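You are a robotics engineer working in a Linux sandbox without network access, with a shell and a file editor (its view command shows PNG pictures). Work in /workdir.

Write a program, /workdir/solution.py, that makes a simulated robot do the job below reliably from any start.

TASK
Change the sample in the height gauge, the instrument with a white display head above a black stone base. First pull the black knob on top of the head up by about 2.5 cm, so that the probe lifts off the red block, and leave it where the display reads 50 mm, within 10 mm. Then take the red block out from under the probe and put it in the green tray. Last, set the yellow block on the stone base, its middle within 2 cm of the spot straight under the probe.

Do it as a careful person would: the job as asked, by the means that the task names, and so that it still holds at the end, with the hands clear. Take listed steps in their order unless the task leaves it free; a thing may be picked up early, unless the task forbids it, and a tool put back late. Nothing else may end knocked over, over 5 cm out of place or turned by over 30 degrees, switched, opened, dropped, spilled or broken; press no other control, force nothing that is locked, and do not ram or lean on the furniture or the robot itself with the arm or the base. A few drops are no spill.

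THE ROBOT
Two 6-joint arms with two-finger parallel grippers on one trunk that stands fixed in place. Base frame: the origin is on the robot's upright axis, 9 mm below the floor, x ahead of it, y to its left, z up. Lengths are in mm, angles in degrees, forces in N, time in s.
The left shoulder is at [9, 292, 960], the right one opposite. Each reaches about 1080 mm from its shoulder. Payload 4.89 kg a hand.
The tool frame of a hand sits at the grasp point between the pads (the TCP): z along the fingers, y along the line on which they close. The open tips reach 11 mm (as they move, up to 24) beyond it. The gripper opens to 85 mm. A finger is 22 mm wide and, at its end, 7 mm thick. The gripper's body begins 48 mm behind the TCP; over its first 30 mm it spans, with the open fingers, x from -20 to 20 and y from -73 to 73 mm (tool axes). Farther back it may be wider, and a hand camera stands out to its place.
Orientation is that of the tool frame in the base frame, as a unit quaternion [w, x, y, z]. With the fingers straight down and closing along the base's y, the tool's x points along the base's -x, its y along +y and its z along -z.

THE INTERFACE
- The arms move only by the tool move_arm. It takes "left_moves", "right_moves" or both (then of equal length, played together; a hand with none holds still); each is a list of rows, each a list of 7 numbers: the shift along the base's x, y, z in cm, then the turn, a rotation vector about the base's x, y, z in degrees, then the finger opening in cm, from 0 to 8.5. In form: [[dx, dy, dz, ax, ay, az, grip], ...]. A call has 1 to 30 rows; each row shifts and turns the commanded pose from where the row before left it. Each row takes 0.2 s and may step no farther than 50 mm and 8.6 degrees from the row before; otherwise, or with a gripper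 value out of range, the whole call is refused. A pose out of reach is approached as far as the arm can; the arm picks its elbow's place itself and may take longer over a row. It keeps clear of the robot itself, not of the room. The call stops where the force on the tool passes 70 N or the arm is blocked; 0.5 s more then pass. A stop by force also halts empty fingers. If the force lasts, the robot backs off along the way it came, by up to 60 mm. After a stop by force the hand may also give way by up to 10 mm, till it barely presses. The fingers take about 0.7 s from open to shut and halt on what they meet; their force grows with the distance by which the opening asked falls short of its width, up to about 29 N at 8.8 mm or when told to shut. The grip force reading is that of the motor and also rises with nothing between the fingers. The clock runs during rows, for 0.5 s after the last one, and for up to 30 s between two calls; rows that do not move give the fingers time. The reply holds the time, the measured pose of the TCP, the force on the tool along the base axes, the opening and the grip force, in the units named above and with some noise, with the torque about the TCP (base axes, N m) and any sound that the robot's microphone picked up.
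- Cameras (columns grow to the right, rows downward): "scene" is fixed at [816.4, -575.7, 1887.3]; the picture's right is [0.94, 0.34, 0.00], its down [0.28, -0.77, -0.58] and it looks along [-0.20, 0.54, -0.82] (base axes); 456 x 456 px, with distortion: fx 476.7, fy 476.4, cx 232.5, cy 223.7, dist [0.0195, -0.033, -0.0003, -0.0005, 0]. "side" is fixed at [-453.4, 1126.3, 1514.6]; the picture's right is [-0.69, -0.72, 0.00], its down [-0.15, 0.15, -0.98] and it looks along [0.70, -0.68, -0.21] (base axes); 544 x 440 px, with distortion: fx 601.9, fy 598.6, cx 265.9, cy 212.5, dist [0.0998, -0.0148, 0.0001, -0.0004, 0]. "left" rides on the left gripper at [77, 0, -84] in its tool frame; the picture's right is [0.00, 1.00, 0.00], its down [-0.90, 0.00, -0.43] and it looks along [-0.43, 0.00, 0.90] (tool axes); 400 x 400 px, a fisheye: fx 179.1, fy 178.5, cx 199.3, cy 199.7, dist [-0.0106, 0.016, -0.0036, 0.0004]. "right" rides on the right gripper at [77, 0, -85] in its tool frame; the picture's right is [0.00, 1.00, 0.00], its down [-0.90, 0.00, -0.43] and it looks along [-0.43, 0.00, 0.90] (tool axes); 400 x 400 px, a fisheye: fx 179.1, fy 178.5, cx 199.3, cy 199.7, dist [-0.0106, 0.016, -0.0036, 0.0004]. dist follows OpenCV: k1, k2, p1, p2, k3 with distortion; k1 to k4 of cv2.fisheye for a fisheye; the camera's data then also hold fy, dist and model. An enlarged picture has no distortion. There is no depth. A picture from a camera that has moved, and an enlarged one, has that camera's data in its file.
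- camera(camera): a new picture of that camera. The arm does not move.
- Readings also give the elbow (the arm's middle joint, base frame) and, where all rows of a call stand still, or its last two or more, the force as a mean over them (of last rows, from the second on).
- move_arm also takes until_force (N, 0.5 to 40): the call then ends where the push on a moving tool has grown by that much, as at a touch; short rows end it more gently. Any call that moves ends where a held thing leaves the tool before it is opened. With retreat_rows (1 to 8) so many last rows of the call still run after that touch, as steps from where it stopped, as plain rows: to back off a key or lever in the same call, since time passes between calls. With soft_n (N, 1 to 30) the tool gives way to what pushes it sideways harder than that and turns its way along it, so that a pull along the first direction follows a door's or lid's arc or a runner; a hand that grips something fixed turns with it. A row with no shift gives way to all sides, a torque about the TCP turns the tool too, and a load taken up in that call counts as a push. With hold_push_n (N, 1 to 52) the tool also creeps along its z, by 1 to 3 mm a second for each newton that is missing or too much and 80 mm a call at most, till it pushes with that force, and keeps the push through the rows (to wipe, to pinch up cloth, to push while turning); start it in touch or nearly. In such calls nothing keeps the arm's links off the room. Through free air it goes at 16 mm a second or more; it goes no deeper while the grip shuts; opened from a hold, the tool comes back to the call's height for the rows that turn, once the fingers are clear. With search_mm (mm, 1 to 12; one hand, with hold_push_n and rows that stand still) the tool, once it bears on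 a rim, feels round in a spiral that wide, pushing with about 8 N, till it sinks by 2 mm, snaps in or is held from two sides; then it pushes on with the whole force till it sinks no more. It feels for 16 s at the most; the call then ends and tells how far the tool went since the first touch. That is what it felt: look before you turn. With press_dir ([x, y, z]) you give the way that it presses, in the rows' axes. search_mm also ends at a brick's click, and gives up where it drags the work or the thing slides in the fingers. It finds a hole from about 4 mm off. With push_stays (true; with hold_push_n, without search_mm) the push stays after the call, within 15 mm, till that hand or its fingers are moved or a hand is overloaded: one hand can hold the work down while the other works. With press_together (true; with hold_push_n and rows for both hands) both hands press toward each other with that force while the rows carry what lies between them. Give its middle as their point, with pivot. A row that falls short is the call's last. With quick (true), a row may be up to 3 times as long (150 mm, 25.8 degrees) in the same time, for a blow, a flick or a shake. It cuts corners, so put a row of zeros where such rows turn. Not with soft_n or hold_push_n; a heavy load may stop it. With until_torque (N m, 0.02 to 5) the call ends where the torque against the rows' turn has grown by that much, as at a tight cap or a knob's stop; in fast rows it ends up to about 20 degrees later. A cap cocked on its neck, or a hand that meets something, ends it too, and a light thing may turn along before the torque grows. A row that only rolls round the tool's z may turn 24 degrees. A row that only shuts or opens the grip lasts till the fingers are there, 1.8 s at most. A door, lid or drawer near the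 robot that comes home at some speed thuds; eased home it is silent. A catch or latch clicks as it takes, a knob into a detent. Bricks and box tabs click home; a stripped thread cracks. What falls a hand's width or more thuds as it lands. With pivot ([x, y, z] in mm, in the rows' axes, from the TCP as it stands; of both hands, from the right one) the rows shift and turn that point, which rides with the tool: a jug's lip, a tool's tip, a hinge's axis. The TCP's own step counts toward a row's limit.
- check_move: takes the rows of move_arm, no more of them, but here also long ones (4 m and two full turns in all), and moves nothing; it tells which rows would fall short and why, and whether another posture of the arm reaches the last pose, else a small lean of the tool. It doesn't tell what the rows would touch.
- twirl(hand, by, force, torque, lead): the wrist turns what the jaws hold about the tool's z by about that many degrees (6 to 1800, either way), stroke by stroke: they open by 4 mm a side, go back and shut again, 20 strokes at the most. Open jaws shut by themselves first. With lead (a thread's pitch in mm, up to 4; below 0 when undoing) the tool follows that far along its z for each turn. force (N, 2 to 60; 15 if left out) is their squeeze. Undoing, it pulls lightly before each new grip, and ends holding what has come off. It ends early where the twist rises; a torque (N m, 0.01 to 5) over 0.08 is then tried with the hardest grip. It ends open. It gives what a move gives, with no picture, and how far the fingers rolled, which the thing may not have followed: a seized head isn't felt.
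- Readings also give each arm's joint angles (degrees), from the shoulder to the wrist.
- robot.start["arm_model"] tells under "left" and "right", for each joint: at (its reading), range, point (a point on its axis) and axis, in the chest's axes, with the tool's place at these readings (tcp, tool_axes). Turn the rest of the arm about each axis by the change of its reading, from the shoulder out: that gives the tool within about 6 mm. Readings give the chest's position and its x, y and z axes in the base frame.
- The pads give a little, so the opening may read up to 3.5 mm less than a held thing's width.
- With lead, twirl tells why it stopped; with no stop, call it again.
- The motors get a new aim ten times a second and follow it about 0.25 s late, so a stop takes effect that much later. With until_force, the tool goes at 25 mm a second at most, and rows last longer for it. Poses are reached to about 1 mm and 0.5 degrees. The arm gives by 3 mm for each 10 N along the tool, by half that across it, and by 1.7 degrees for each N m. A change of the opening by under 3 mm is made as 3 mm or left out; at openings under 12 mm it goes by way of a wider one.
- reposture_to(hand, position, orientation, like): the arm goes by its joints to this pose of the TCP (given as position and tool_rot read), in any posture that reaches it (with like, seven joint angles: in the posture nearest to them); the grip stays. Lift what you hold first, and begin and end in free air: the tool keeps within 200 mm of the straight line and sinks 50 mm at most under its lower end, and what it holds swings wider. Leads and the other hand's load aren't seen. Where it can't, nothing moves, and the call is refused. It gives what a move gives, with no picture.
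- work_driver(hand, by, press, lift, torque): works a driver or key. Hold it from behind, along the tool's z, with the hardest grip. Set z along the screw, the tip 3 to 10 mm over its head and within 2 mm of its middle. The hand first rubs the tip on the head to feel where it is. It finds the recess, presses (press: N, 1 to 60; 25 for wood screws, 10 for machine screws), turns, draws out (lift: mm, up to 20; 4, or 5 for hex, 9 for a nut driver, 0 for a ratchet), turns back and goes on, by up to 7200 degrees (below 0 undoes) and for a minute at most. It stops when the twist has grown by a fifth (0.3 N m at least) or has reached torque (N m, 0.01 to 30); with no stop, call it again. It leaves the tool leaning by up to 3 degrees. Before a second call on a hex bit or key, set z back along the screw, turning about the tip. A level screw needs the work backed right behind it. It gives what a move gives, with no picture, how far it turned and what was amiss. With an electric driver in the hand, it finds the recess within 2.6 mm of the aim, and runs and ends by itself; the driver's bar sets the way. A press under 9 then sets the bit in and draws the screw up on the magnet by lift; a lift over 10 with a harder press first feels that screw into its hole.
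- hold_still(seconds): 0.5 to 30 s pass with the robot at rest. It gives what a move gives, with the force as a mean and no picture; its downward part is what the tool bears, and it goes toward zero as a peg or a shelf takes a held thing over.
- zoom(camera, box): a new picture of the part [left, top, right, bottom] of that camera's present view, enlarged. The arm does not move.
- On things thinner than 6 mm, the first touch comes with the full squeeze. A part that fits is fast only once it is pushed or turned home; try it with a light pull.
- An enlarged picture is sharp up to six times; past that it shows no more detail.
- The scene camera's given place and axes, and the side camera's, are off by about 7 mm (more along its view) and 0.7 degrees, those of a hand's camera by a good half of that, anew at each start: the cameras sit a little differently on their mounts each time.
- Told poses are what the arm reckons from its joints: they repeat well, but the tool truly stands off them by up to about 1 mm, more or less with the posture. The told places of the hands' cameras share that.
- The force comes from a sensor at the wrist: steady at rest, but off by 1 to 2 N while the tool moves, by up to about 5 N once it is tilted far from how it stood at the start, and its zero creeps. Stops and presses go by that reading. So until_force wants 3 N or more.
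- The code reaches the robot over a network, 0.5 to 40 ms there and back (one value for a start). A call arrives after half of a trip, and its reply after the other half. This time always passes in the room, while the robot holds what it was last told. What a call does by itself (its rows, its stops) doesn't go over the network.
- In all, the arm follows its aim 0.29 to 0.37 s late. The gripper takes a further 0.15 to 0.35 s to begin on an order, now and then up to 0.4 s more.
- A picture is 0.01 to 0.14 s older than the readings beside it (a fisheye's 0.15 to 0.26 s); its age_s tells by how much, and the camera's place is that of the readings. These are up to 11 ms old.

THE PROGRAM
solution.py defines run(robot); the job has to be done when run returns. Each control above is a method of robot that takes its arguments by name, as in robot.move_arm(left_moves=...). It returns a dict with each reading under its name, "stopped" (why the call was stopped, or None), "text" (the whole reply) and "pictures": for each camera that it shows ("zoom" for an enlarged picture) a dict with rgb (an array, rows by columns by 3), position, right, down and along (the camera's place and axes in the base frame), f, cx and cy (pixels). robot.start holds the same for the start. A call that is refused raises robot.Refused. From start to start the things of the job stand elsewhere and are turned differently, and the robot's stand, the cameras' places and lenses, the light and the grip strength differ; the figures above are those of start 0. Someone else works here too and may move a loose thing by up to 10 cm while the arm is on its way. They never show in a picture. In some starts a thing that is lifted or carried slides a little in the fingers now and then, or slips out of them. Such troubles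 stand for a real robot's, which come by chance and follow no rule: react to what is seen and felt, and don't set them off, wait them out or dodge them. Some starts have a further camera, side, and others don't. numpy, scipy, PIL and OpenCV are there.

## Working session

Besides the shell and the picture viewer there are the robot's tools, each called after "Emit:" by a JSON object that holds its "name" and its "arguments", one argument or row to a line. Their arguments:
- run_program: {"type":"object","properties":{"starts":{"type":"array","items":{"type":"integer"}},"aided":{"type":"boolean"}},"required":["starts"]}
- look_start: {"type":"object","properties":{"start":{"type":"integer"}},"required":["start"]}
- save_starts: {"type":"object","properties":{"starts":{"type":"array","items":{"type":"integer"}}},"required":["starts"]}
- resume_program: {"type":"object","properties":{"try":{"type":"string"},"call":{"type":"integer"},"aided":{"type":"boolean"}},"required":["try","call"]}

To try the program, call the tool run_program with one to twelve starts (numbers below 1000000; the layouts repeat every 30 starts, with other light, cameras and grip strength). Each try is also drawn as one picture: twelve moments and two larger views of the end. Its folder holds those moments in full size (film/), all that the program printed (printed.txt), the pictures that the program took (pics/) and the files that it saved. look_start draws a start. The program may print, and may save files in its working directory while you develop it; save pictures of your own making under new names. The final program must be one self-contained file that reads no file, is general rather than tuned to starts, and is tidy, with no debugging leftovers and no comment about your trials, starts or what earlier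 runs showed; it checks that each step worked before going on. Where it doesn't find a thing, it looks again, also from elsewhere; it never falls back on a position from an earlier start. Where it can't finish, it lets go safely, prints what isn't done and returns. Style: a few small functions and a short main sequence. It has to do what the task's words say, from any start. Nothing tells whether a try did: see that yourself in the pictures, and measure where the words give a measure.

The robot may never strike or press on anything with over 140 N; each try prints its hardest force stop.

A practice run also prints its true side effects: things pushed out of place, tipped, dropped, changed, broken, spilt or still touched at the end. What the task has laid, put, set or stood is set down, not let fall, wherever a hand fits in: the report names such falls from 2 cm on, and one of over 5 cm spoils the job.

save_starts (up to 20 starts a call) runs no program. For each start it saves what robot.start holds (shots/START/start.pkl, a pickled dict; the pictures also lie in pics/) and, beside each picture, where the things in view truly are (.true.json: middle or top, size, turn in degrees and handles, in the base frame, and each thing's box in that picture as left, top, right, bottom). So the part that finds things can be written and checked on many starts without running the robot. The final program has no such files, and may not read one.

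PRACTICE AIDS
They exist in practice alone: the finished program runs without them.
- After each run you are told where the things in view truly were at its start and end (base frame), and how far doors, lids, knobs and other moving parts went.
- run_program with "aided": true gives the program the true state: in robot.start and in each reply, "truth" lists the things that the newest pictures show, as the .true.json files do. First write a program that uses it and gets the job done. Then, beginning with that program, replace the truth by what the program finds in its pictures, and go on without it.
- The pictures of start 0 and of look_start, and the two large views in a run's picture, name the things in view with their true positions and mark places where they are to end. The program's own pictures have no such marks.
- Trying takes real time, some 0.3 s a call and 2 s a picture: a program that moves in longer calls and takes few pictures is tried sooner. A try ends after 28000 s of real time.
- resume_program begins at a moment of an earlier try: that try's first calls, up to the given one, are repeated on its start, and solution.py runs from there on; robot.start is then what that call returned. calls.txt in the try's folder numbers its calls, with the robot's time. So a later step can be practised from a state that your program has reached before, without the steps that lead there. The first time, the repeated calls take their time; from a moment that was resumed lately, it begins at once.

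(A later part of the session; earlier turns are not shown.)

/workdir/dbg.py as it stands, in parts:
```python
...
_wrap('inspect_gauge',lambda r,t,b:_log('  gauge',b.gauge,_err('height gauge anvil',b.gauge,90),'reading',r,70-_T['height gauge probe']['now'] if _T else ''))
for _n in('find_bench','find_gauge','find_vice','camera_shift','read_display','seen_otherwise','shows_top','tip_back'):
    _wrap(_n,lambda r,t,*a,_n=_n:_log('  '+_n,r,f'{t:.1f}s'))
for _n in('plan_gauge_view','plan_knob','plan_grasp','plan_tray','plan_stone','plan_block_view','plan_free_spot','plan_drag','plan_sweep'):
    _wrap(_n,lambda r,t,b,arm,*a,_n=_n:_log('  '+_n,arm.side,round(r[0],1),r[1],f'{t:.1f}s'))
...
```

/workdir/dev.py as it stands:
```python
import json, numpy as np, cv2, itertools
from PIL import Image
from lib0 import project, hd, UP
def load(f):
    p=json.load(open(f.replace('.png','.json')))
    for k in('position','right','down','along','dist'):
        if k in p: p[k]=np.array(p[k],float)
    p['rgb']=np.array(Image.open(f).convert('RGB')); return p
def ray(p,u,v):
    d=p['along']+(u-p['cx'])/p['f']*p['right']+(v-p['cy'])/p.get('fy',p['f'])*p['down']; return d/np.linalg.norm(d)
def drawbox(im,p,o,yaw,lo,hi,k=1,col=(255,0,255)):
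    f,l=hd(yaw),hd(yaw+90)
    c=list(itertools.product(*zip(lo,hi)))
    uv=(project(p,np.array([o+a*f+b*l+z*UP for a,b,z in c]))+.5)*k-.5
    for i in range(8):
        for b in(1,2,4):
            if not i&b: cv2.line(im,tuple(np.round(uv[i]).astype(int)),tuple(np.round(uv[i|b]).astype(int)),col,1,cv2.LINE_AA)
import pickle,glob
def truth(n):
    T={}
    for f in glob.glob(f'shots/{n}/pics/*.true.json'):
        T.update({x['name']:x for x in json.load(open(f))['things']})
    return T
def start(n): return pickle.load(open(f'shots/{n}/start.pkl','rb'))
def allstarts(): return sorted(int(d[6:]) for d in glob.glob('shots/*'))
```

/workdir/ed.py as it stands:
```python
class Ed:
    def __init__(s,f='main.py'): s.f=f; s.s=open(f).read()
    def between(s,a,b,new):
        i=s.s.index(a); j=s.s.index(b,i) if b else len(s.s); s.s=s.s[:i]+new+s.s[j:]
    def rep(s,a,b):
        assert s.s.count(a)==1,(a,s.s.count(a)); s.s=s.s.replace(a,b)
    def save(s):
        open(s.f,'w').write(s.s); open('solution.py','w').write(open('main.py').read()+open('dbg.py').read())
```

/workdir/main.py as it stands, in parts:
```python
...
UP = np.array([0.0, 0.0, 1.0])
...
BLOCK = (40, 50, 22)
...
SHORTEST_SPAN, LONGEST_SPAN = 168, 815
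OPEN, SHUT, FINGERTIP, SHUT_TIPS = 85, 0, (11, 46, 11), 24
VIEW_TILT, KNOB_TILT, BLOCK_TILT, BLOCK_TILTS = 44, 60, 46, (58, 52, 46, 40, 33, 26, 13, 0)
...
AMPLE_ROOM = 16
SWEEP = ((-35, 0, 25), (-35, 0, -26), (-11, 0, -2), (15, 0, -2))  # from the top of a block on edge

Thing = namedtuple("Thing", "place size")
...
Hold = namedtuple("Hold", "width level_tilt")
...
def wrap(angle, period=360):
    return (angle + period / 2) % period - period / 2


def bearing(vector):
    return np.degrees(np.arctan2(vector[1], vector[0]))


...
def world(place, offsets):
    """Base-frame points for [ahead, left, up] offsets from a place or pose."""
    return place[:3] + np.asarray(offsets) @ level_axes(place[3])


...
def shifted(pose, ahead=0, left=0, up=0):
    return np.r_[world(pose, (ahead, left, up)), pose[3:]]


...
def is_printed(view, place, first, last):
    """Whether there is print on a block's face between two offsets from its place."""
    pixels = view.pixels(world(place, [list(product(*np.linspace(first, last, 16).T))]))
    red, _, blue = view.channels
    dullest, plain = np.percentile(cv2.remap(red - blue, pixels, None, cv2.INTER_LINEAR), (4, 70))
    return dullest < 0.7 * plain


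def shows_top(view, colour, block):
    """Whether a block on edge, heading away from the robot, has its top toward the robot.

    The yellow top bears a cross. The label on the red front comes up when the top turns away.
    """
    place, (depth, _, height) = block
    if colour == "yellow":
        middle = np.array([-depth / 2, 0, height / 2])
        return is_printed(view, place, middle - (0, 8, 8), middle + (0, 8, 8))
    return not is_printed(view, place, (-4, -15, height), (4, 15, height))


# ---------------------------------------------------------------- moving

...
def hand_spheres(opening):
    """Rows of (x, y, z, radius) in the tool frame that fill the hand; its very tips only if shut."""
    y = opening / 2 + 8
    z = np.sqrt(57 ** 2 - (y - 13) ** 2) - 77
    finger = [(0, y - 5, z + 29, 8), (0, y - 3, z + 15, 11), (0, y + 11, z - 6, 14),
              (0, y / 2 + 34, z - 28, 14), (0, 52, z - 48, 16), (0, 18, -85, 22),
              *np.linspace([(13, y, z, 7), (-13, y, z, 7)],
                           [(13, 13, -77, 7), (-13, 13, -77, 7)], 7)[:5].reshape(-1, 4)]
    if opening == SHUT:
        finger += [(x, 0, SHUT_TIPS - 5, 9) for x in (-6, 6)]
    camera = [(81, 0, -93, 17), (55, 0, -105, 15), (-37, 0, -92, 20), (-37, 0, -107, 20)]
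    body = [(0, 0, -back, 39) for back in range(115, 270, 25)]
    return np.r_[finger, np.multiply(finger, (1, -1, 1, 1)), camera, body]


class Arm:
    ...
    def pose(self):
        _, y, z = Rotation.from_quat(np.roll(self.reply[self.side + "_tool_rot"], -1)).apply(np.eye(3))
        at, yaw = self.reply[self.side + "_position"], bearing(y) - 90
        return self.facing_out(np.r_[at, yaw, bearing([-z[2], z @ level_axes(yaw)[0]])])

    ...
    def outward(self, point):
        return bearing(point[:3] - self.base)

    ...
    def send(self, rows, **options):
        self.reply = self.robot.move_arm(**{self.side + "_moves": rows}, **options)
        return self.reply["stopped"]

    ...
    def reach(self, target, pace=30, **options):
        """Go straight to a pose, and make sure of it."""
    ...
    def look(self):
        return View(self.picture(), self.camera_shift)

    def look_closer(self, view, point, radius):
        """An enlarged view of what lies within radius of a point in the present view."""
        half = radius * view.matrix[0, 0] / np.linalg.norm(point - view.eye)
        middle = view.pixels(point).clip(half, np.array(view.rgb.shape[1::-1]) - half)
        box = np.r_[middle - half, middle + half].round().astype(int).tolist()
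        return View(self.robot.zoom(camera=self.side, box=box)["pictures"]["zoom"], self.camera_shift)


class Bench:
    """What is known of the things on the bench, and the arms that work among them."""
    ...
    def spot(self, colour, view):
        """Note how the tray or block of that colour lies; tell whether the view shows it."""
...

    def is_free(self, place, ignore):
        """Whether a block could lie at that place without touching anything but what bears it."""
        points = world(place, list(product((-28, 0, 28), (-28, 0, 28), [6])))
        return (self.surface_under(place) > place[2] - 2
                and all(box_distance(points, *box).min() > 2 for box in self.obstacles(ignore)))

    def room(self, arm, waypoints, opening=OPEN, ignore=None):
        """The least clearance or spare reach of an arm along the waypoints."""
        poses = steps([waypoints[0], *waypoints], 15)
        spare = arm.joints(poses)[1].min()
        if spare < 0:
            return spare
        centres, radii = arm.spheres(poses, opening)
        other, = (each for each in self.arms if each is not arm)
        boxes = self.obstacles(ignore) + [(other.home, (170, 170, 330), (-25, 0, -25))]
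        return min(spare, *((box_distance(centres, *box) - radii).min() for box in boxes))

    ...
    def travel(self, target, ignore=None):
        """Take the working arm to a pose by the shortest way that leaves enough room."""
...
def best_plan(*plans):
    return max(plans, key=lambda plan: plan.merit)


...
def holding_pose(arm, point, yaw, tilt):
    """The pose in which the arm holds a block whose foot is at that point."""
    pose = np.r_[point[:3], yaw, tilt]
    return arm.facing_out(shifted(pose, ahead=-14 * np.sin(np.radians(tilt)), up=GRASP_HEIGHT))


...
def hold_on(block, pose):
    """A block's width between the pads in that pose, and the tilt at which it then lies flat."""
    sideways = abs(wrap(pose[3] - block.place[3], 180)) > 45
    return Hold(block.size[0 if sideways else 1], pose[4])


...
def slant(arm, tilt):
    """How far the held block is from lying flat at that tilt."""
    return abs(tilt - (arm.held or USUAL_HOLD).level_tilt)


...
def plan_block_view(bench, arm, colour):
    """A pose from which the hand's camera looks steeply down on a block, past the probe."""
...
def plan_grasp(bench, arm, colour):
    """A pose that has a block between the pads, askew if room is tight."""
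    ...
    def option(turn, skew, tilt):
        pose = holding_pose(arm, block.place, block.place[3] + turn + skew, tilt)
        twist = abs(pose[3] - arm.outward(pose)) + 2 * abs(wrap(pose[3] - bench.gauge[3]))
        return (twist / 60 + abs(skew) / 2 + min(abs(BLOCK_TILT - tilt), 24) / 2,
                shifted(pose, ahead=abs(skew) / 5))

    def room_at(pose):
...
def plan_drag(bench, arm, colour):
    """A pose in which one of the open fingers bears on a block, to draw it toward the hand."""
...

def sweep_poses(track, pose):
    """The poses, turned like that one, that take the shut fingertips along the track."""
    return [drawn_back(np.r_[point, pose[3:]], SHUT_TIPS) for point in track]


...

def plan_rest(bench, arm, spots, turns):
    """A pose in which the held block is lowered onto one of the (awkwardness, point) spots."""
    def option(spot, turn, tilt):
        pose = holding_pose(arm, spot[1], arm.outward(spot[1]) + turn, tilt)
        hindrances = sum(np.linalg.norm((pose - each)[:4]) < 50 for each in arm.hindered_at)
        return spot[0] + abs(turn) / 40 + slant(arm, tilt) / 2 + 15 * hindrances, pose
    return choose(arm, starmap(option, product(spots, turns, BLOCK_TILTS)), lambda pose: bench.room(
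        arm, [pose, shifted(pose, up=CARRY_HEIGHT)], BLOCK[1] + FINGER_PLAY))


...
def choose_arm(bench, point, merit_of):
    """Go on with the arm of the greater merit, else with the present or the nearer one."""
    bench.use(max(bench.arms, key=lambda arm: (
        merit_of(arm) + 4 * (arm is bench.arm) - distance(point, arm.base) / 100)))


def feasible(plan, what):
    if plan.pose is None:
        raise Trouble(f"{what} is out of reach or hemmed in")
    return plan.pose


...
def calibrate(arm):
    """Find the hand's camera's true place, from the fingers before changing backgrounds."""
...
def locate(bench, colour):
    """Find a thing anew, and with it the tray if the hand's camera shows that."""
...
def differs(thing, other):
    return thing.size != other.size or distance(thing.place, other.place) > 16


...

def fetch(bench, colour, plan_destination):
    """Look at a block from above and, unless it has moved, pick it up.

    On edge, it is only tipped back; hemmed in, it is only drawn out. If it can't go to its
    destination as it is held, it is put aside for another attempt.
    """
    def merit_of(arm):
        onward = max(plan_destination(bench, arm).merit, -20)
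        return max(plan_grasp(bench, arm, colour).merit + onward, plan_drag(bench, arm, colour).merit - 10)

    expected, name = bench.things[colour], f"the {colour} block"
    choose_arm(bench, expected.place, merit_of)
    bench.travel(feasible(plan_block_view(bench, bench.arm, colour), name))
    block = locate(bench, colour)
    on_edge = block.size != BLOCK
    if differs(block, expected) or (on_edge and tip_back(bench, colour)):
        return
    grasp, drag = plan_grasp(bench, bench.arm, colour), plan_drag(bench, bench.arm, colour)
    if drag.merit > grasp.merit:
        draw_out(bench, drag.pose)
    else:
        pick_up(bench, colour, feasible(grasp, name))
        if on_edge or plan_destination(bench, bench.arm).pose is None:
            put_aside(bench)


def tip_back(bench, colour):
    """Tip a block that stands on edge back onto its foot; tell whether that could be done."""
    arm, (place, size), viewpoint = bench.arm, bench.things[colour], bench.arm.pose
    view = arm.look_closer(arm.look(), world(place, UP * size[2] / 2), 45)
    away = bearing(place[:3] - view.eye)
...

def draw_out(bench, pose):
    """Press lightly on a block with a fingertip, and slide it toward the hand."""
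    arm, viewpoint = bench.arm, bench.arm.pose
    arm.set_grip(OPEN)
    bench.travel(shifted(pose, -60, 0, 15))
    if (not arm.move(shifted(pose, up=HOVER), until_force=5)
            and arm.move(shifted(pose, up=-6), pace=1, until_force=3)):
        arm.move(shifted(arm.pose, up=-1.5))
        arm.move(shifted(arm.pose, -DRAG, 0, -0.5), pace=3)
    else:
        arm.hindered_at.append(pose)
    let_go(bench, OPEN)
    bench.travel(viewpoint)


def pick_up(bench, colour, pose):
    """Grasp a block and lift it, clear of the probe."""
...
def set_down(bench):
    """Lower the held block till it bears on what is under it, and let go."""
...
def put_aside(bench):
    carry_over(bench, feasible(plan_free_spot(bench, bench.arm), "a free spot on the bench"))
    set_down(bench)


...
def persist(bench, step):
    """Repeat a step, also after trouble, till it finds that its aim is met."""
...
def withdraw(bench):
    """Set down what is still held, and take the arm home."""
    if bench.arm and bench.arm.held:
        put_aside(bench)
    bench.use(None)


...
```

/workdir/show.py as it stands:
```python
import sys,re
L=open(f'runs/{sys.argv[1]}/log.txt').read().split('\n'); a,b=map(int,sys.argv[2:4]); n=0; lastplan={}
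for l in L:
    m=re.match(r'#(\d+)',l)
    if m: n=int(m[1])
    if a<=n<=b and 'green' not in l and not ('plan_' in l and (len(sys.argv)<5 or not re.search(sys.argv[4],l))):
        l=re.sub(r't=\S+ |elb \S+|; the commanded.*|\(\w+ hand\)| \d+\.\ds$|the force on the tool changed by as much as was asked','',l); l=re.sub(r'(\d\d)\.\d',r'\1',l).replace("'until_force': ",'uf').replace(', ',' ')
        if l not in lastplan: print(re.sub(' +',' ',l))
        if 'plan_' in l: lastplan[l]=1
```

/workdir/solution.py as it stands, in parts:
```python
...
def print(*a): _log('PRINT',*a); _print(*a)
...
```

```bash
cd /workdir && cp main.py main_sweep.bak && cat > /tmp/e.py <<'EOF'
from ed import Ed
e=Ed()
e.between('def sweep_poses(','def plan_rest(','')
e.between('SWEEP = (','\nThing = ','')
e.between('    def is_free(','    def room(','')
e.rep('OPEN, SHUT, FINGERTIP, SHUT_TIPS = 85, 0, (11, 46, 11), 24','OPEN, SHUT, FINGERTIP = 85, 0, (11, 46, 11)')
e.rep('that fill the hand; its very tips only if shut.','that fill the hand, without its very tips.')
e.rep('''    if opening == SHUT:
        finger += [(x, 0, SHUT_TIPS - 5, 9) for x in (-6, 6)]
''','')
e.between('def shows_top(','# ---------------------------------------------------------------- moving','''def heading_to_foot(view, colour, block):
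    """The same block on edge, heading the way in which its foot faces.

    The yellow top bears a cross. The label on the red front comes up when the top turns away.
    """
    (*point, yaw), (depth, _, height) = block
    away = bearing(point - view.eye)
    place = np.r_[point, away + wrap(yaw - away, 180)]
    if colour == "yellow":
        middle = np.array([-depth / 2, 0, height / 2])
        top_is_away = not is_printed(view, place, middle - (0, 8, 8), middle + (0, 8, 8))
    else:
        top_is_away = is_printed(view, place, (-4, -15, height), (4, 15, height))
    return Thing(place + (0, 0, 0, 180 * top_is_away), block.size)


''')
e.rep('''    sideways = abs(wrap(pose[3] - block.place[3], 180)) > 45
    return Hold(block.size[0 if sideways else 1], pose[4])
''','''    turn = abs(wrap(pose[3] - block.place[3]))
    pitch = 0 if block.size == BLOCK else -90 if turn < 90 else 90
    return Hold(block.size[0 if 45 < turn < 135 else 1], pose[4] + pitch)
''')
e.rep('''        return (twist / 60 + abs(skew) / 2 + min(abs(BLOCK_TILT - tilt), 24) / 2,
                shifted(pose, ahead=abs(skew) / 5))
''','''        unusual = abs(hold_on(block, pose).level_tilt - BLOCK_TILT)
        unusual = min(unusual, 24) if block.size == BLOCK else unusual - 90
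        return twist / 60 + (abs(skew) + unusual) / 2, shifted(pose, ahead=abs(skew) / 5)
''')
e.rep('''        return spot[0] + abs(turn) / 40 + slant(arm, tilt) / 2 + 15 * hindrances, pose
''','''        topples = slant(arm, tilt) > 52
        return spot[0] + abs(turn) / 40 + slant(arm, tilt) / 2 + 15 * hindrances + 30 * topples, pose
''')
e.between('def fetch(','def draw_out(','''def fetch(bench, colour, plan_destination):
    """Look at a block from above and, unless it has moved, pick it up.

    Hemmed in, it is only drawn out. If it stands on edge, or can't go to its destination as it
    is held, it is laid flat on a free spot for another attempt.
    """
    def merit_of(arm):
        onward = max(plan_destination(bench, arm).merit, -20)
        return max(plan_grasp(bench, arm, colour).merit + onward, plan_drag(bench, arm, colour).merit - 10)

    expected, name = bench.things[colour], f"the {colour} block"
    choose_arm(bench, expected.place, merit_of)
    arm = bench.arm
    bench.travel(feasible(plan_block_view(bench, arm, colour), name))
    block = locate(bench, colour)
    if differs(block, expected):
        return
    if block.size != BLOCK:
        view = arm.look_closer(arm.look(), world(block.place, UP * block.size[2] / 2), 45)
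        bench.things[colour] = heading_to_foot(view, colour, block)
    grasp, drag = plan_grasp(bench, arm, colour), plan_drag(bench, arm, colour)
    if drag.merit > grasp.merit:
        draw_out(bench, drag.pose)
    else:
        pick_up(bench, colour, feasible(grasp, name))
        if block.size != BLOCK or plan_destination(bench, arm).pose is None:
            put_aside(bench)


''')
e.save()
d=Ed('dbg.py'); d.rep("'shows_top','tip_back'","'heading_to_foot'"); d.rep(",'plan_sweep'",""); d.save()
EOF
PYTHONPATH=. python3 /tmp/e.py && python3 mkres.py 024_start38 right "del bench.things['red']; persist(bench,red_into_tray)" && tail -2 solution.py
```

```text
    del bench.things['red']; persist(bench,red_into_tray)
_run=_resume
```

Emit:
{"name": "resume_program", "arguments": {
  "try": "024_start38",
  "call": 71,
  "aided": true
}}

```text
start 38: the program ran to its end; ended at 223 s after 73 calls; force stops 0; side effects: none; picture: runs/033_start38/film.png
truly, at the start (base frame, mm): height gauge probe middle [1025.0, -310.0, 1068.0], slid to 46.4 (shut 0.0, open 70.0); test block middle [1025.0, -310.0, 901.0], turned -134.0 degrees; finished parts tray middle [997.0, -618.0, 875.0], turned -138.0 degrees; marked drilling block middle [785.0, -413.0, 866.0], turned -66.0 degrees; height gauge anvil top [1025.0, -310.0, 890.0], turned -134.0 degrees; bench vice handle middle [479.0, -565.0, 899.0], turned to 0.0 degrees (shut 0.0, open 360.0); bench vice jaw middle [588.0, -671.0, 936.0], slid to 0.0 (shut 0.0, open 45.0)
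truly, at the end (base frame, mm): height gauge probe middle [1025.0, -310.0, 1093.0], slid to 21.8 (shut 0.0, open 70.0); test block middle [1009.0, -632.0, 870.0], turned 138.0 degrees; finished parts tray middle [997.0, -618.0, 875.0], turned -138.0 degrees; marked drilling block middle [785.0, -413.0, 866.0], turned -66.0 degrees; height gauge anvil top [1025.0, -310.0, 890.0], turned -134.0 degrees; height gauge middle [1040.0, -324.0, 992.0], turned -134.0 degrees; height gauge zero button middle [1005.0, -291.0, 1051.0], slid to -0.0 (shut 0.0, open 3.0); bench vice jaw middle [588.0, -671.0, 936.0], slid to 0.0 (shut 0.0, open 45.0); test bars drawer middle [1083.0, -261.0, 717.0], slid to 0.0 (shut 0.0, open 340.0)
truly, parts that move: height gauge probe slides from 0 (shut) to 70 (open) mm: 46.4 at the start, 21.8 to 46.4 on the way, 21.8 at the end; bench vice handle turns from 0 (shut) to 360 (open) degrees: 0 at the start, 0 to 0 on the way, 0 at the end; bench vice jaw slides from 0 (shut) to 45 (open) mm: 0 at the start, 0 to 0 on the way, 0 at the end; height gauge zero button slides from 0 (shut) to 3 (open) mm: -0 at the start, -0 to -0 on the way, -0 at the end; test bars drawer slides from 0 (shut) to 340 (open) mm: 0 at the start, 0 to 0 on the way, 0 at the end; nozzles drawer slides from 0 (shut) to 340 (open) mm: 0 at the start, 0 to 0 on the way, 0 at the end
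Trying again: the red block doesn't lie as it seemed to
Trying again: the block slipped out of the fingers
```

```bash
cd /workdir && python3 show.py 033_start38 15 75 "plan_grasp|plan_free" | grep -v "camera right" | head -90; cat runs/028_start38/log.txt | grep -n -E "left the tool|PRINT" | head
```

```text
#17 zoom right
 heading_to_foot Thing(place=array([ 959 -497 855. 137]) size=(22 50 40))
 plan_grasp right 13 [ 957 -495 882. -42 13. ]
#18 right 7r [973 -509 985] F [-0.6 0.0 -0.2] o 72 
#19 right 7r [947 -486 940] F [0.4 -0.3 -0.1] o 72 
 seen_otherwise False
#22 right 3r {uf6} [957 -494 881] F [-0.1 -0.5 1.0] o 72 
 seen_otherwise False
#25 right 7r [957 -494 881] F [-0.7 -0.3 1.2] o 50 
 ~ test [962 -499 875] -133 [855 895]
#26 right 7r [958 -495 936] F [-0.4 -0.5 0.2] o 50 
 ~ test [962 -499 930] -133 [910 950]
 plan_free_spot right -65 [ 890 -407 882. -29 52. ]
#27 right 9r [889 -407 959] F [0.0 -0.5 -0.2] o 50 
 ~ test [897 -412 957] -119 [935 980]
#28 right 12r {uf6} [889 -407 913] F [-0.3 -0.1 0.5] o 50 
 ~ test [897 -412 911] -119 [889 934]
#29 right 30r {uf4} [890 -407 883] F [0.1 -0.6 0.4] o 50 
 ~ test [898 -412 882] -119 [859 904]
#30 right 7r {uf4} [890 -407 879] F [-0.4 0.0 1.3] o 50 stopped in row 7 : 
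 ~ test [898 -412 877] -119 [855 900]
#31 right 7r [890 -407 879] F [-0.6 0.1 0.4] o 72 
 ~ test [890 -407 866] -119 [855 877]
#32 right 3r {uf10} [842 -380 921] F [0.0 -0.1 -0.2] o 72 
 spot red True [ 886 -407 855. 42] (40 50 22) ERR [-3.6 -0.4 0. 71]
 plan_grasp left -1000 None
 plan_grasp right -2.7 [ 879 -400. 882. -47 46. ]
#35 right 4r [899 -421 985] F [-1.2 -0.1 -0.2] o 72 
 spot red True [ 888 -406 855. -29. ] (40 50 22) ERR [-1.3 0.9 0. 0. ]
 plan_grasp right -1.7 [ 879 -401 882. -29. 46. ]
#38 right 7r [899 -421 985] F [-1.0 -0.2 -0.1] o 72 
#39 right 4r [842 -380 924] F [-0.2 0.2 0.1] o 72 
 seen_otherwise False
#42 right 3r {uf6} [879 -401 881] F [-0.2 0.1 0.4] o 72 
 seen_otherwise False
#45 right 7r [879 -401 881] F [-0.1 0.6 0.3] o 50 
#46 right 7r [879 -401 935] F [-0.3 0.5 -0.7] o 50 
 ~ test [890 -407 920] -119 [909 931]
#47 right 13r [916 -468 939] F [-0.6 0.0 0.1] o 20 stopped in row 5 : the held thing left the tool
 ~ test [904 -435 866] -121 [855 877]
PRINT Trying again: the block slipped out of the fingers
 spot red True [ 903 -434. 855. -30. ] (40 50 22) ERR [-0.8 1. 0. 1. ]
 plan_grasp right -6.3 [ 898 -442 882. 60. 46. ]
#51 right 19r [912 -417 985] F [-1.0 0.7 0.3] o 0.0 
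 spot red True [ 903 -436. 855. -31] (40 50 22) ERR [-0.3 -1. 0. -0.5]
 plan_grasp right -6.2 [ 898 -444 882. 58 46. ]
#54 right 7r [912 -417 985] F [-1.0 0.9 0.3] o 62 
#55 right 3r [875 -481 923] F [-1.2 1.6 0.5] o 62 
 seen_otherwise False
#58 right 2r {uf6} [899 -444 881] F [-1.2 0.7 1.4] o 62 
 seen_otherwise False
#61 right 7r [899 -444 881] F [-0.6 0.6 1.1] o 40 
 ~ test [905 -435 866] -121 [855 877]
#62 right 7r [898 -444 935] F [-1.3 0.9 0.2] o 40 
 ~ test [904 -436 920] -121 [909 931]
#63 right 21r [1001 -621 946] F [-0.4 0.0 -0.1] o 40 
 ~ test [1009 -629 931] 137 [920 942]
#66 right 1r [1001 -624 936] F [-0.5 -0.2 0.5] o 40 
 ~ test [1009 -632 920] 137 [909 932]
#67 right 11r {uf6} [1001 -624 894] F [-0.9 -0.2 0.6] o 40 
 ~ test [1009 -632 879] 137 [868 890]
#68 right 14r {uf4} [1001 -624 885] F [-0.4 0.1 1.5] o 40 stopped in row 14 : 
 ~ test [1009 -632 870] 138 [859 881]
#69 right 7r [1001 -624 885] F [-0.4 -0.2 0.6] o 62 
#70 right 3r {uf10} [963 -590 934] F [-0.3 -0.1 0.0] o 62 
#71 right 2r [964 -590 993] F [-0.6 -0.3 -0.5] o 62 
 spot red True [1009 -631 859. -132] (40 50 22) ERR [ 0.4 0.6 0. -0.3]

11:#6 t=99.8 right 9r  [954.1, -516.7, 946.8] F [-0.2, 0.0, -0.3] o 0.0 elb 66.3 stopped in row 4 (right hand): the held thing left the tool; the commanded pose is now the measured one 
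13:PRINT Trying again: the block slipped out of the fingers
37:PRINT Trying again: the red block doesn't lie as it seemed to
```

Emit:
{"name": "resume_program", "arguments": {
  "try": "028_start38",
  "call": 75,
  "aided": true
}}

```text
start 38: the program ran to its end; ended at 203 s after 55 calls; force stops 0; side effects: sample block tipped; picture: runs/034_start38/film.png
truly, at the start (base frame, mm): height gauge probe middle [1025.0, -310.0, 1068.0], slid to 46.4 (shut 0.0, open 70.0); test block middle [1025.0, -310.0, 901.0], turned -134.0 degrees; finished parts tray middle [997.0, -618.0, 875.0], turned -138.0 degrees; marked drilling block middle [785.0, -413.0, 866.0], turned -66.0 degrees; height gauge anvil top [1025.0, -310.0, 890.0], turned -134.0 degrees; bench vice handle middle [479.0, -565.0, 899.0], turned to 0.0 degrees (shut 0.0, open 360.0); bench vice jaw middle [588.0, -671.0, 936.0], slid to 0.0 (shut 0.0, open 45.0)
truly, at the end (base frame, mm): height gauge probe middle [1025.0, -310.0, 1093.0], slid to 21.8 (shut 0.0, open 70.0); test block middle [1010.0, -632.0, 870.0], turned -133.0 degrees; finished parts tray middle [997.0, -618.0, 875.0], turned -138.0 degrees; marked drilling block middle [785.0, -413.0, 866.0], turned -66.0 degrees; height gauge anvil top [1025.0, -310.0, 890.0], turned -134.0 degrees; height gauge middle [1040.0, -324.0, 992.0], turned -134.0 degrees; height gauge zero button middle [1005.0, -291.0, 1051.0], slid to -0.0 (shut 0.0, open 3.0); bench vice jaw middle [588.0, -671.0, 936.0], slid to 0.0 (shut 0.0, open 45.0); test bars drawer middle [1083.0, -261.0, 717.0], slid to 0.0 (shut 0.0, open 340.0)
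truly, parts that move: height gauge probe slides from 0 (shut) to 70 (open) mm: 46.4 at the start, 21.7 to 46.4 on the way, 21.8 at the end; bench vice handle turns from 0 (shut) to 360 (open) degrees: 0 at the start, 0 to 0 on the way, 0 at the end; bench vice jaw slides from 0 (shut) to 45 (open) mm: 0 at the start, 0 to 0 on the way, 0 at the end; height gauge zero button slides from 0 (shut) to 3 (open) mm: -0 at the start, -0 to -0 on the way, -0 at the end; test bars drawer slides from 0 (shut) to 340 (open) mm: 0 at the start, 0 to 0 on the way, 0 at the end; bend tester ram slides from 0 (shut) to 50 (open) mm: -0 at the start, -0 to -0 on the way, -0 at the end; nozzles drawer slides from 0 (shut) to 340 (open) mm: 0 at the start, 0 to 0 on the way, 0 at the end
```

```bash
cd /workdir && sed -n 60,85p runs/028_start38/calls.txt | cut -c1-150; tail -5 runs/014_start4/calls.txt | cut -c1-150; python3 show.py 014_start4 0 400 | grep -E "mark|PRINT" | tail -12
```

```text
60 78.5 s camera
61 82.9 s move_arm
62 84.6 s move_arm
63 87.7 s move_arm
64 88.7 s hold_still
65 88.7 s camera
66 89.6 s move_arm
67 92.1 s move_arm
68 93.2 s move_arm
69 95.3 s move_arm
70 98.4 s move_arm
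71 99.8 s move_arm
72 101.3 s hold_still
73 102.3 s hold_still
74 102.3 s camera
75 105.7 s move_arm
76 106.6 s move_arm
77 107.6 s hold_still
78 107.7 s camera
79 111.8 s move_arm
80 113.2 s move_arm
81 114.2 s hold_still
82 114.2 s camera
83 115.3 s hold_still
84 115.3 s camera
85 118.1 s move_arm
118 164.4 s hold_still
119 164.4 s zoom
120 168.5 s move_arm
121 169.5 s hold_still
122 169.5 s zoomTraceback (most recent call last):
  File "/workdir/show.py", line 2, in <module>
    L=open(f'runs/{sys.argv[1]}/log.txt').read().split('\n'); a,b=map(int,sys.argv[2:4]); n=0; lastplan={}
      ~~~~^^^^^^^^^^^^^^^^^^^^^^^^^^^^^^^
FileNotFoundError: [Errno 2] No such file or directory: 'runs/014_start4/log.txt'
```

```bash
cd /workdir && python3 show.py 034_start38 0 40 "plan_grasp|plan_free" | grep -v "camera right" | head -70; ls runs/034_start38/pics | head -30; ls runs/014_start4; python3 show.py 028_start38 0 12 | head -30
```

```text
 spot red False
#3 camera scene
 spot red True [ 943 -415 855. -29] (40 50 22) ERR [ 0.8 10 0. 5.8]
 plan_grasp left -1000 None
 plan_grasp right -6.3 [ 938 -424 882. 60 46. ]
#4 right 11r [977 -504 975] F [-0.2 0.4 0.1] o 0.0 
#5 right 11r [952 -398 985] F [-0.8 0.6 0.8] o 0.0 
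 spot red True [ 942 -427 855. -36. ] (22 50 40) ERR [-0.4 -1.3 0. -1. ]
 spot red True [ 942 -427 855. -35] (22 50 40) ERR [-0.4 -1.2 0. -0.9]
 plan_grasp right -3.3 [ 940 -421 882. 114 0. ]
#10 right 3r [948 -407 985] F [-0.6 1.5 0.2] o 0.0 
 spot red True [ 943 -427 855. -37. ] (22 50 40) ERR [ 0.1 -1.7 0. -2. ]
#15 zoom right
 heading_to_foot Thing(place=array([ 943 -427 855. 143. ]) size=(22 50 40))
 plan_grasp right 19 [ 943 -427 882. -37. 0. ]
#16 right 7r [948 -407 984] F [-0.5 1.5 0.1] o 72 
#17 right 24r [943 -427 940] F [0.0 -0.4 0.4] o 72 
 seen_otherwise False
#20 right 2r {uf6} [943 -427 882] F [-0.5 -0.1 0.7] o 72 
 seen_otherwise False
#23 right 7r [943 -427 882] F [-0.7 -0.2 1.0] o 50 
 ~ test [942 -427 875] -126 [855 895]
#24 right 7r [943 -427 935] F [-0.4 -0.8 0.1] o 50 
 ~ test [942 -427 928] -126 [908 948]
 plan_free_spot right -39 [ 891 -407 882. -29 46. ]
#25 right 10r [890 -407 956] F [0.5 -0.9 -0.4] o 50 
 ~ test [895 -410 950] -119 [928 972]
#26 right 12r {uf6} [891 -407 910] F [-0.1 0.3 0.1] o 50 
 ~ test [895 -410 904] -119 [882 926]
#27 right 30r {uf4} [891 -407 883] F [-0.4 -0.3 1.3] o 50 stopped in row 30 : 
 ~ test [895 -410 877] -119 [855 899]
#28 right 7r [891 -407 883] F [-0.8 -0.2 0.8] o 73 
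#29 right 3r {uf10} [847 -383 931] F [0.5 -0.7 -0.9] o 73 
 spot red True [ 894 -409 855. -28. ] (40 50 22) ERR [-0.9 0.5 0. 1. ]
 plan_grasp right -1.7 [ 885 -404 882. -28. 46. ]
#32 right 3r [911 -419 985] F [-1.1 0.1 -0.5] o 73 
 spot red True [ 895 -410 855. -28] (40 50 22) ERR [ 0.8 -0.4 0. 0.7]
 plan_grasp right -1.7 [ 886 -405 882. -28 46. ]
#35 right 7r [910 -418 985] F [-0.7 0.1 -0.2] o 73 
#36 right 3r [849 -384 924] F [0.3 -0.1 0.7] o 73 
 seen_otherwise False
#39 right 3r {uf6} [887 -405 881] F [-0.5 -0.2 0.5] o 73 
097_right.json
097_right.png
098_scene.json
098_scene.png
103_right.json
103_right.png
105_right.json
105_right.png
109_right.json
109_right.png
111_right.json
111_right.png
112_zoom.json
112_zoom.png
117_right.json
117_right.png
120_right.json
120_right.png
132_right.json
132_right.png
136_right.json
136_right.png
140_right.json
140_right.png
144_right.json
144_right.png
151_right.json
151_right.png
160_right.json
160_right.png
calls.txt
film
film.png
pics
printed.txt
solution.py
z.pkl
#1 right 1r [1020 -305 916] F [-0.8 -0.1 0.1] o 72 
#2 right 7r [1020 -305 916] F [-0.1 0.0 -0.2] o 50 
 ~ test [1026 -310 901] -134 [890 912]
#3 right 2r [1013 -297 927] F [0.0 -0.2 -0.9] o 50 
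 ~ test [1018 -303 911] -134 [900 922]
#4 right 7r [977 -263 935] F [-0.2 -0.5 -0.3] o 50 
 ~ test [983 -268 920] -134 [908 931]
#5 right 11r [930 -462 947] F [-0.2 0.0 0.0] o 50 
 ~ test [935 -468 931] -132 [920 942]
#6 right 9r [954 -516 946] F [-0.2 0.0 -0.3] o 0.0 stopped in row 4 : the held thing left the tool
 ~ test [928 -471 875] -129 [855 895]
PRINT Trying again: the block slipped out of the fingers
#9 camera right
 spot red True [ 937 -476 855. -41] (40 50 22) ERR [ 9.7 -5.2 0. -2.8]
#10 right 1r [953 -503 966] F [0.2 -0.1 0.0] o 0.0 
#11 right 1r [952 -489 984] F [-0.1 -0.2 -0.5] o 0.0 
```

View /workdir/runs/034_start38/pics/112_zoom.png

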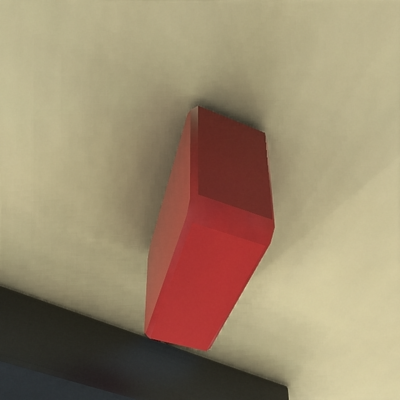

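```bash
cd /workdir && python3 - <<'EOF'
import cv2,numpy as np
ims=[cv2.resize(cv2.imread(f'runs/034_start38/pics/{n}_right.png'),(500,500)) for n in(103,109,117,132,136,140)]
cv2.imwrite('/tmp/o.png',np.vstack([np.hstack(ims[:3]),np.hstack(ims[3:])]))
EOF
```

```text
(no output)
```

```bash
cd /workdir && python3 - <<'EOF'
from dev import truth
print([round(truth(n)['test block']['yaw']-truth(n)['height gauge anvil']['yaw']) for n in range(30)])
EOF
ls -d runs/*_start4; cat runs/014_start4/printed.txt | tail -20 | cut -c1-200; tail -32 runs/014_start4/solution.py | cut -c1-200
```

```text
[0, 0, 0, 0, 0, 0, 0, 0, 0, 0, 0, 0, 0, 0, 0, 0, 0, 0, 0, 0, 0, 0, 0, 0, 0, 0, 0, 0, 0, 0]
runs/005_start4
runs/009_start4
runs/010_start4
runs/011_start4
runs/012_start4
runs/013_start4
runs/014_start4
runs/015_start4
    if bench.arm and bench.arm.held:
        put_aside(bench)
    bench.use(None)


def run(robot):
    bench = Bench(robot)
    job = [raise_probe, red_into_tray, yellow_under_probe]
    left_to_do = job
    try:
        survey(bench)
        for step in job + job:  # the second round makes sure that everything still holds
            left_to_do = job[job.index(step):]
            persist(bench, step)
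        print("The sample is changed.")
    except (Trouble, robot.Refused) as trouble:
        print(f"Not done: {'; '.join(step.__doc__ for step in left_to_do)} ({trouble})")
    try:
        withdraw(bench)
    except (Trouble, robot.Refused) as trouble:
        print("The hand isn't clear of the work:", trouble)

def run(robot):
    import pickle
    robot.start.setdefault("arm_model",{"left":{"point":[[60,420,0]]}}); robot.start.setdefault("chest position",[0,0,960])
    arm=Arm(robot,"left"); arm.grip=0
    arm.move(shifted(arm.pose,-80,-60,120))
    v=View(robot.camera(camera="scene")["pictures"]["scene"]); out=[]
    for yaw,tilt in((20,42),(0,0),(-60,60)):
        arm.move(np.r_[arm.pose[:3],yaw,tilt]); arm.reply=robot.hold_still(seconds=.5)
        m=v.pixels(drawn_back(arm.pose,110)[:3]); out.append((arm.pose,robot.zoom(camera="scene",box=np.r_[m-70,m+70].round().astype(int).tolist())["pictures"]["zoom"]))
    pickle.dump(out,open('z.pkl','wb'))
```

```bash
cd /workdir && cat > /tmp/e.py <<'EOF'
from ed import Ed
e=Ed()
e.between('def heading_to_foot(','# ---------------------------------------------------------------- moving','''def heading_to_foot(view, colour, block, last_heading):
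    """The same block on edge, heading the way in which its foot faces.

    The yellow top bears a cross. The red front bears a label, which comes up as the top tips ahead.
    """
    (*point, yaw), (depth, _, height) = block
    ahead = bearing(point - view.eye) if colour == "yellow" else last_heading
    place = np.r_[point, ahead + wrap(yaw - ahead, 180)]
    if colour == "yellow":
        middle = np.array([-depth / 2, 0, height / 2])
        top_is_ahead = not is_printed(view, place, middle - (0, 8, 8), middle + (0, 8, 8))
    else:
        top_is_ahead = is_printed(view, place, (-4, -15, height), (4, 15, height))
    return Thing(place + (0, 0, 0, 180 * top_is_ahead), block.size)


''')
e.rep('''        self.held = None
        self.hindered_at = []
''','''        self.held = None
        self.turn_under_load = 0
        self.hindered_at = []
''')
e.rep('''    def send(self, rows, **options):
        self.reply = self.robot.move_arm(**{self.side + "_moves": rows}, **options)
''','''    def send(self, rows, **options):
        yaw = self.pose[3]
        self.reply = self.robot.move_arm(**{self.side + "_moves": rows}, **options)
        if self.held:
            self.turn_under_load += self.pose[3] - yaw
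''')
e.rep('''heading_to_foot(view, colour, block)
    grasp''','''heading_to_foot(view, colour, block, last_heading)
    grasp''')
e.rep('''        bench.things[colour] = heading_to_foot(''','''        last_heading = bench.gauge[3] + sum(each.turn_under_load for each in bench.arms)
        bench.things[colour] = heading_to_foot(''')
e.rep('''    place = bench.things[colour].place
    approach = best_plan(plan_grasp(bench, arm, colour), plan_drag(bench, arm, colour)).pose
    yaw = arm.outward(place) if approach is None else approach[3]
''','''    place, size = bench.things[colour]
    approach = best_plan(plan_grasp(bench, arm, colour), plan_drag(bench, arm, colour)).pose
    yaw = arm.outward(place)
    if size != BLOCK:
        yaw += wrap(place[3] - yaw, 180)
    elif approach is not None:
        yaw = approach[3]
''')
e.save()
EOF
PYTHONPATH=. python3 /tmp/e.py && cat > edge_h.py <<'EOF'

def _stand(bench, colour, forward):
    for _ in range(6):
        try:
            if not bench.arm.held: locate(bench,colour); fetch(bench,colour,plan_free_spot)
            if bench.arm.held: put_aside(bench); break
        except Trouble as t: print('prep',t)
    arm=bench.arm; y0=arm.pose[3]
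    locate(bench,colour); bench.travel(plan_block_view(bench,arm,colour).pose); place=locate(bench,colour).place
    t1,t2=(56,-18) if forward else (-18,56)
    pose=holding_pose(arm,place,y0+wrap(place[3]-y0,180),t1)
    if bench.room(arm,[pose,np.r_[pose[:4],t2]],70,colour)<0: print('prep: no room'); return
    pick_up(bench,colour,pose)
    arm.reach(np.r_[arm.pose[:4],t2]); arm.held=Hold(50,t2+40); set_down(bench)
    bench.travel(shifted(arm.pose,0,0,60)); print('prep done',colour,forward)
def _run(robot):
    bench=Bench(robot)
    for a in bench.arms: calibrate(a)
    persist(bench,survey); persist(bench,raise_probe)
    f=int(abs(robot.start['pictures']['scene']['position'][0]))%2
    for c,step,fw in(('red',red_into_tray,f),('yellow',yellow_under_probe,1-f)):
        try: _stand(bench,c,fw)
        except Trouble as t: print('prep',t)
        bench.things.pop(c,None); persist(bench,step)
    withdraw(bench)
EOF
cat main.py dbg.py edge_h.py > solution.py && python3 -c "import solution"
```

```text
(no output)
```

Emit:
{"name": "run_program", "arguments": {
  "starts": [4,22,24,25],
  "aided": true
}}

```text
start 4: the program crashed; ended at 801 s after 465 calls; force stops 0; side effects: none; picture: runs/035_start4/film.png
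truly, at the start (base frame, mm): height gauge probe middle [733.0, 290.0, 1073.0], slid to 46.4 (shut 0.0, open 70.0); test block middle [733.0, 290.0, 906.0], turned -87.0 degrees; finished parts tray middle [1020.0, -18.0, 880.0], turned 127.0 degrees; marked drilling block middle [644.0, 5.0, 871.0], turned 59.0 degrees; height gauge anvil top [733.0, 290.0, 895.0], turned -87.0 degrees; height gauge zero button middle [705.0, 289.0, 1056.0], slid to -0.0 (shut 0.0, open 3.0)
truly, at the end (base frame, mm): height gauge probe middle [733.0, 290.0, 1099.0], slid to 21.0 (shut 0.0, open 70.0); test block middle [769.0, -2.0, 871.0], turned -121.0 degrees; finished parts tray middle [1020.0, -18.0, 880.0], turned 127.0 degrees; marked drilling block middle [644.0, 5.0, 871.0], turned 59.0 degrees; height gauge anvil top [733.0, 290.0, 895.0], turned -87.0 degrees; height gauge middle [753.0, 292.0, 997.0], turned -87.0 degrees; height gauge zero button middle [705.0, 289.0, 1056.0], slid to -0.0 (shut 0.0, open 3.0); bench vice jaw middle [706.0, -290.0, 941.0], slid to 0.0 (shut 0.0, open 45.0); bench vice handle middle [554.0, -299.0, 904.0], turned to 0.0 degrees (shut 0.0, open 360.0); test bars drawer middle [736.0, 353.0, 722.0], slid to 0.0 (shut 0.0, open 340.0); nozzles drawer middle [774.0, -306.0, 722.0], slid to 0.0 (shut 0.0, open 340.0)
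truly, parts that move: height gauge probe slides from 0 (shut) to 70 (open) mm: 46.4 at the start, 20.9 to 46.4 on the way, 21 at the end; height gauge zero button slides from 0 (shut) to 3 (open) mm: -0 at the start, -0 to -0 on the way, -0 at the end; bend tester lever turns from 0 (shut) to 70 (open) degrees: -0 at the start, -0 to -0 on the way, -0 at the end; test bars drawer slides from 0 (shut) to 340 (open) mm: 0 at the start, 0 to 0 on the way, 0 at the end; bend tester zero button slides from 0 (shut) to 3 (open) mm: -0 at the start, -0 to -0 on the way, -0 at the end; bend tester ram slides from 0 (shut) to 50 (open) mm: -0 at the start, -0 to -0 on the way, -0 at the end; bench vice jaw slides from 0 (shut) to 45 (open) mm: 0 at the start, 0 to 0 on the way, 0 at the end; bench vice handle turns from 0 (shut) to 360 (open) degrees: 0 at the start, 0 to 0 on the way, 0 at the end
prep: no room
Trying again: the block slipped out of the fingers
Traceback (most recent call last):
  File "solution.py", line 1166, in run
    try: _run(_Spy(robot))
         ~~~~^^^^^^^^^^^^^
  File "solution.py", line 1191, in _run
    bench.things.pop(c,None); persist(bench,step)
                              ~~~~~~~^^^^^^^^^^^^
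  File "solution.py", line 1089, in persist
    raise Trouble("it didn't come right after many attempts")
<run_path>.Trouble: it didn't come right after many attempts

start 22: the program ran to its end; ended at 237 s after 159 calls; force stops 0; side effects: none; picture: runs/035_start22/film.png
truly, at the start (base frame, mm): height gauge probe middle [735.0, 289.0, 1060.0], slid to 46.4 (shut 0.0, open 70.0); test block middle [735.0, 289.0, 892.0], turned -88.0 degrees; finished parts tray middle [742.0, -132.0, 866.0], turned -72.0 degrees; marked drilling block middle [586.0, 53.0, 857.0], turned 167.0 degrees; height gauge anvil top [735.0, 289.0, 881.0], turned -88.0 degrees
truly, at the end (base frame, mm): height gauge probe middle [735.0, 289.0, 1086.0], slid to 20.3 (shut 0.0, open 70.0); test block middle [747.0, -129.0, 861.0], turned -67.0 degrees; finished parts tray middle [742.0, -132.0, 866.0], turned -72.0 degrees; marked drilling block middle [735.0, 288.0, 892.0], turned -179.0 degrees; height gauge anvil top [735.0, 289.0, 881.0], turned -88.0 degrees
truly, parts that move: height gauge probe slides from 0 (shut) to 70 (open) mm: 46.4 at the start, 20.3 to 46.4 on the way, 20.3 at the end; bend tester lever turns from 0 (shut) to 70 (open) degrees: -0 at the start, -0 to -0 on the way, -0 at the end; bend tester zero button slides from 0 (shut) to 3 (open) mm: -0 at the start, -0 to -0 on the way, -0 at the end; height gauge zero button slides from 0 (shut) to 3 (open) mm: -0 at the start, -0 to -0 on the way, -0 at the end; bend tester ram slides from 0 (shut) to 50 (open) mm: -0 at the start, -0 to -0 on the way, -0 at the end; test bars drawer slides from 0 (shut) to 340 (open) mm: 0 at the start, 0 to 0 on the way, 0 at the end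; bench vice jaw slides from 0 (shut) to 45 (open) mm: 0 at the start, 0 to 0 on the way, 0 at the end; bench vice handle turns from 0 (shut) to 360 (open) degrees: 0 at the start, 0 to 0 on the way, 0 at the end
prep: no room
prep: no room

start 24: the program ran to its end; ended at 243 s after 164 calls; force stops 0; side effects: none; picture: runs/035_start24/film.png
truly, at the start (base frame, mm): height gauge probe middle [763.0, 155.0, 1073.0], slid to 46.4 (shut 0.0, open 70.0); test block middle [763.0, 155.0, 906.0], turned -86.0 degrees; finished parts tray middle [945.0, -37.0, 880.0], turned 63.0 degrees; marked drilling block middle [657.0, -98.0, 871.0], turned -14.0 degrees; height gauge anvil top [763.0, 155.0, 895.0], turned -86.0 degrees
truly, at the end (base frame, mm): height gauge probe middle [763.0, 155.0, 1099.0], slid to 20.2 (shut 0.0, open 70.0); test block middle [964.0, -44.0, 875.0], turned -112.0 degrees; finished parts tray middle [945.0, -37.0, 880.0], turned 63.0 degrees; marked drilling block middle [764.0, 155.0, 906.0], turned 4.0 degrees; height gauge anvil top [763.0, 155.0, 895.0], turned -86.0 degrees
truly, parts that move: height gauge probe slides from 0 (shut) to 70 (open) mm: 46.4 at the start, 20.2 to 46.5 on the way, 20.2 at the end; height gauge zero button slides from 0 (shut) to 3 (open) mm: -0 at the start, -0 to -0 on the way, -0 at the end; test bars drawer slides from 0 (shut) to 340 (open) mm: 0 at the start, 0 to 0 on the way, 0 at the end; bench vice jaw slides from 0 (shut) to 45 (open) mm: 0 at the start, 0 to 0 on the way, 0 at the end; bench vice handle turns from 0 (shut) to 360 (open) degrees: 0 at the start, 0 to 0 on the way, 0 at the end; nozzles drawer slides from 0 (shut) to 340 (open)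 mm: 0 at the start, 0 to 0 on the way, 0 at the end
prep: no room
prep: no room

start 25: the program ran to its end; ended at 239 s after 158 calls; force stops 0; side effects: none; picture: runs/035_start25/film.png
truly, at the start (base frame, mm): height gauge probe middle [806.0, 194.0, 1054.0], slid to 46.4 (shut 0.0, open 70.0); test block middle [806.0, 194.0, 886.0], turned -86.0 degrees; finished parts tray middle [1034.0, -184.0, 860.0], turned 32.0 degrees; marked drilling block middle [723.0, -63.0, 851.0], turned -54.0 degrees; height gauge anvil top [806.0, 194.0, 875.0], turned -86.0 degrees
truly, at the end (base frame, mm): height gauge probe middle [806.0, 194.0, 1080.0], slid to 20.6 (shut 0.0, open 70.0); test block middle [1045.0, -200.0, 855.0], turned -122.0 degrees; finished parts tray middle [1034.0, -184.0, 860.0], turned 32.0 degrees; marked drilling block middle [805.0, 192.0, 886.0], turned -85.0 degrees; height gauge anvil top [806.0, 194.0, 875.0], turned -86.0 degrees
truly, parts that move: height gauge probe slides from 0 (shut) to 70 (open) mm: 46.4 at the start, 20.5 to 46.6 on the way, 20.6 at the end; bend tester lever turns from 0 (shut) to 70 (open) degrees: -0 at the start, -0 to -0 on the way, -0 at the end; test bars drawer slides from 0 (shut) to 340 (open) mm: 0 at the start, 0 to 0 on the way, 0 at the end; bend tester ram slides from 0 (shut) to 50 (open) mm: -0 at the start, -0 to -0 on the way, -0 at the end; height gauge zero button slides from 0 (shut) to 3 (open) mm: -0 at the start, -0 to -0 on the way, -0 at the end; bend tester zero button slides from 0 (shut) to 3 (open) mm: -0 at the start, -0 to -0 on the way, -0 at the end; bench vice jaw slides from 0 (shut) to 45 (open) mm: 0 at the start, 0 to 0 on the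 way, 0 at the end; nozzles drawer slides from 0 (shut) to 340 (open) mm: 0 at the start, 0 to 0 on the way, 0 at the end
prep: no room
prep: no room
```

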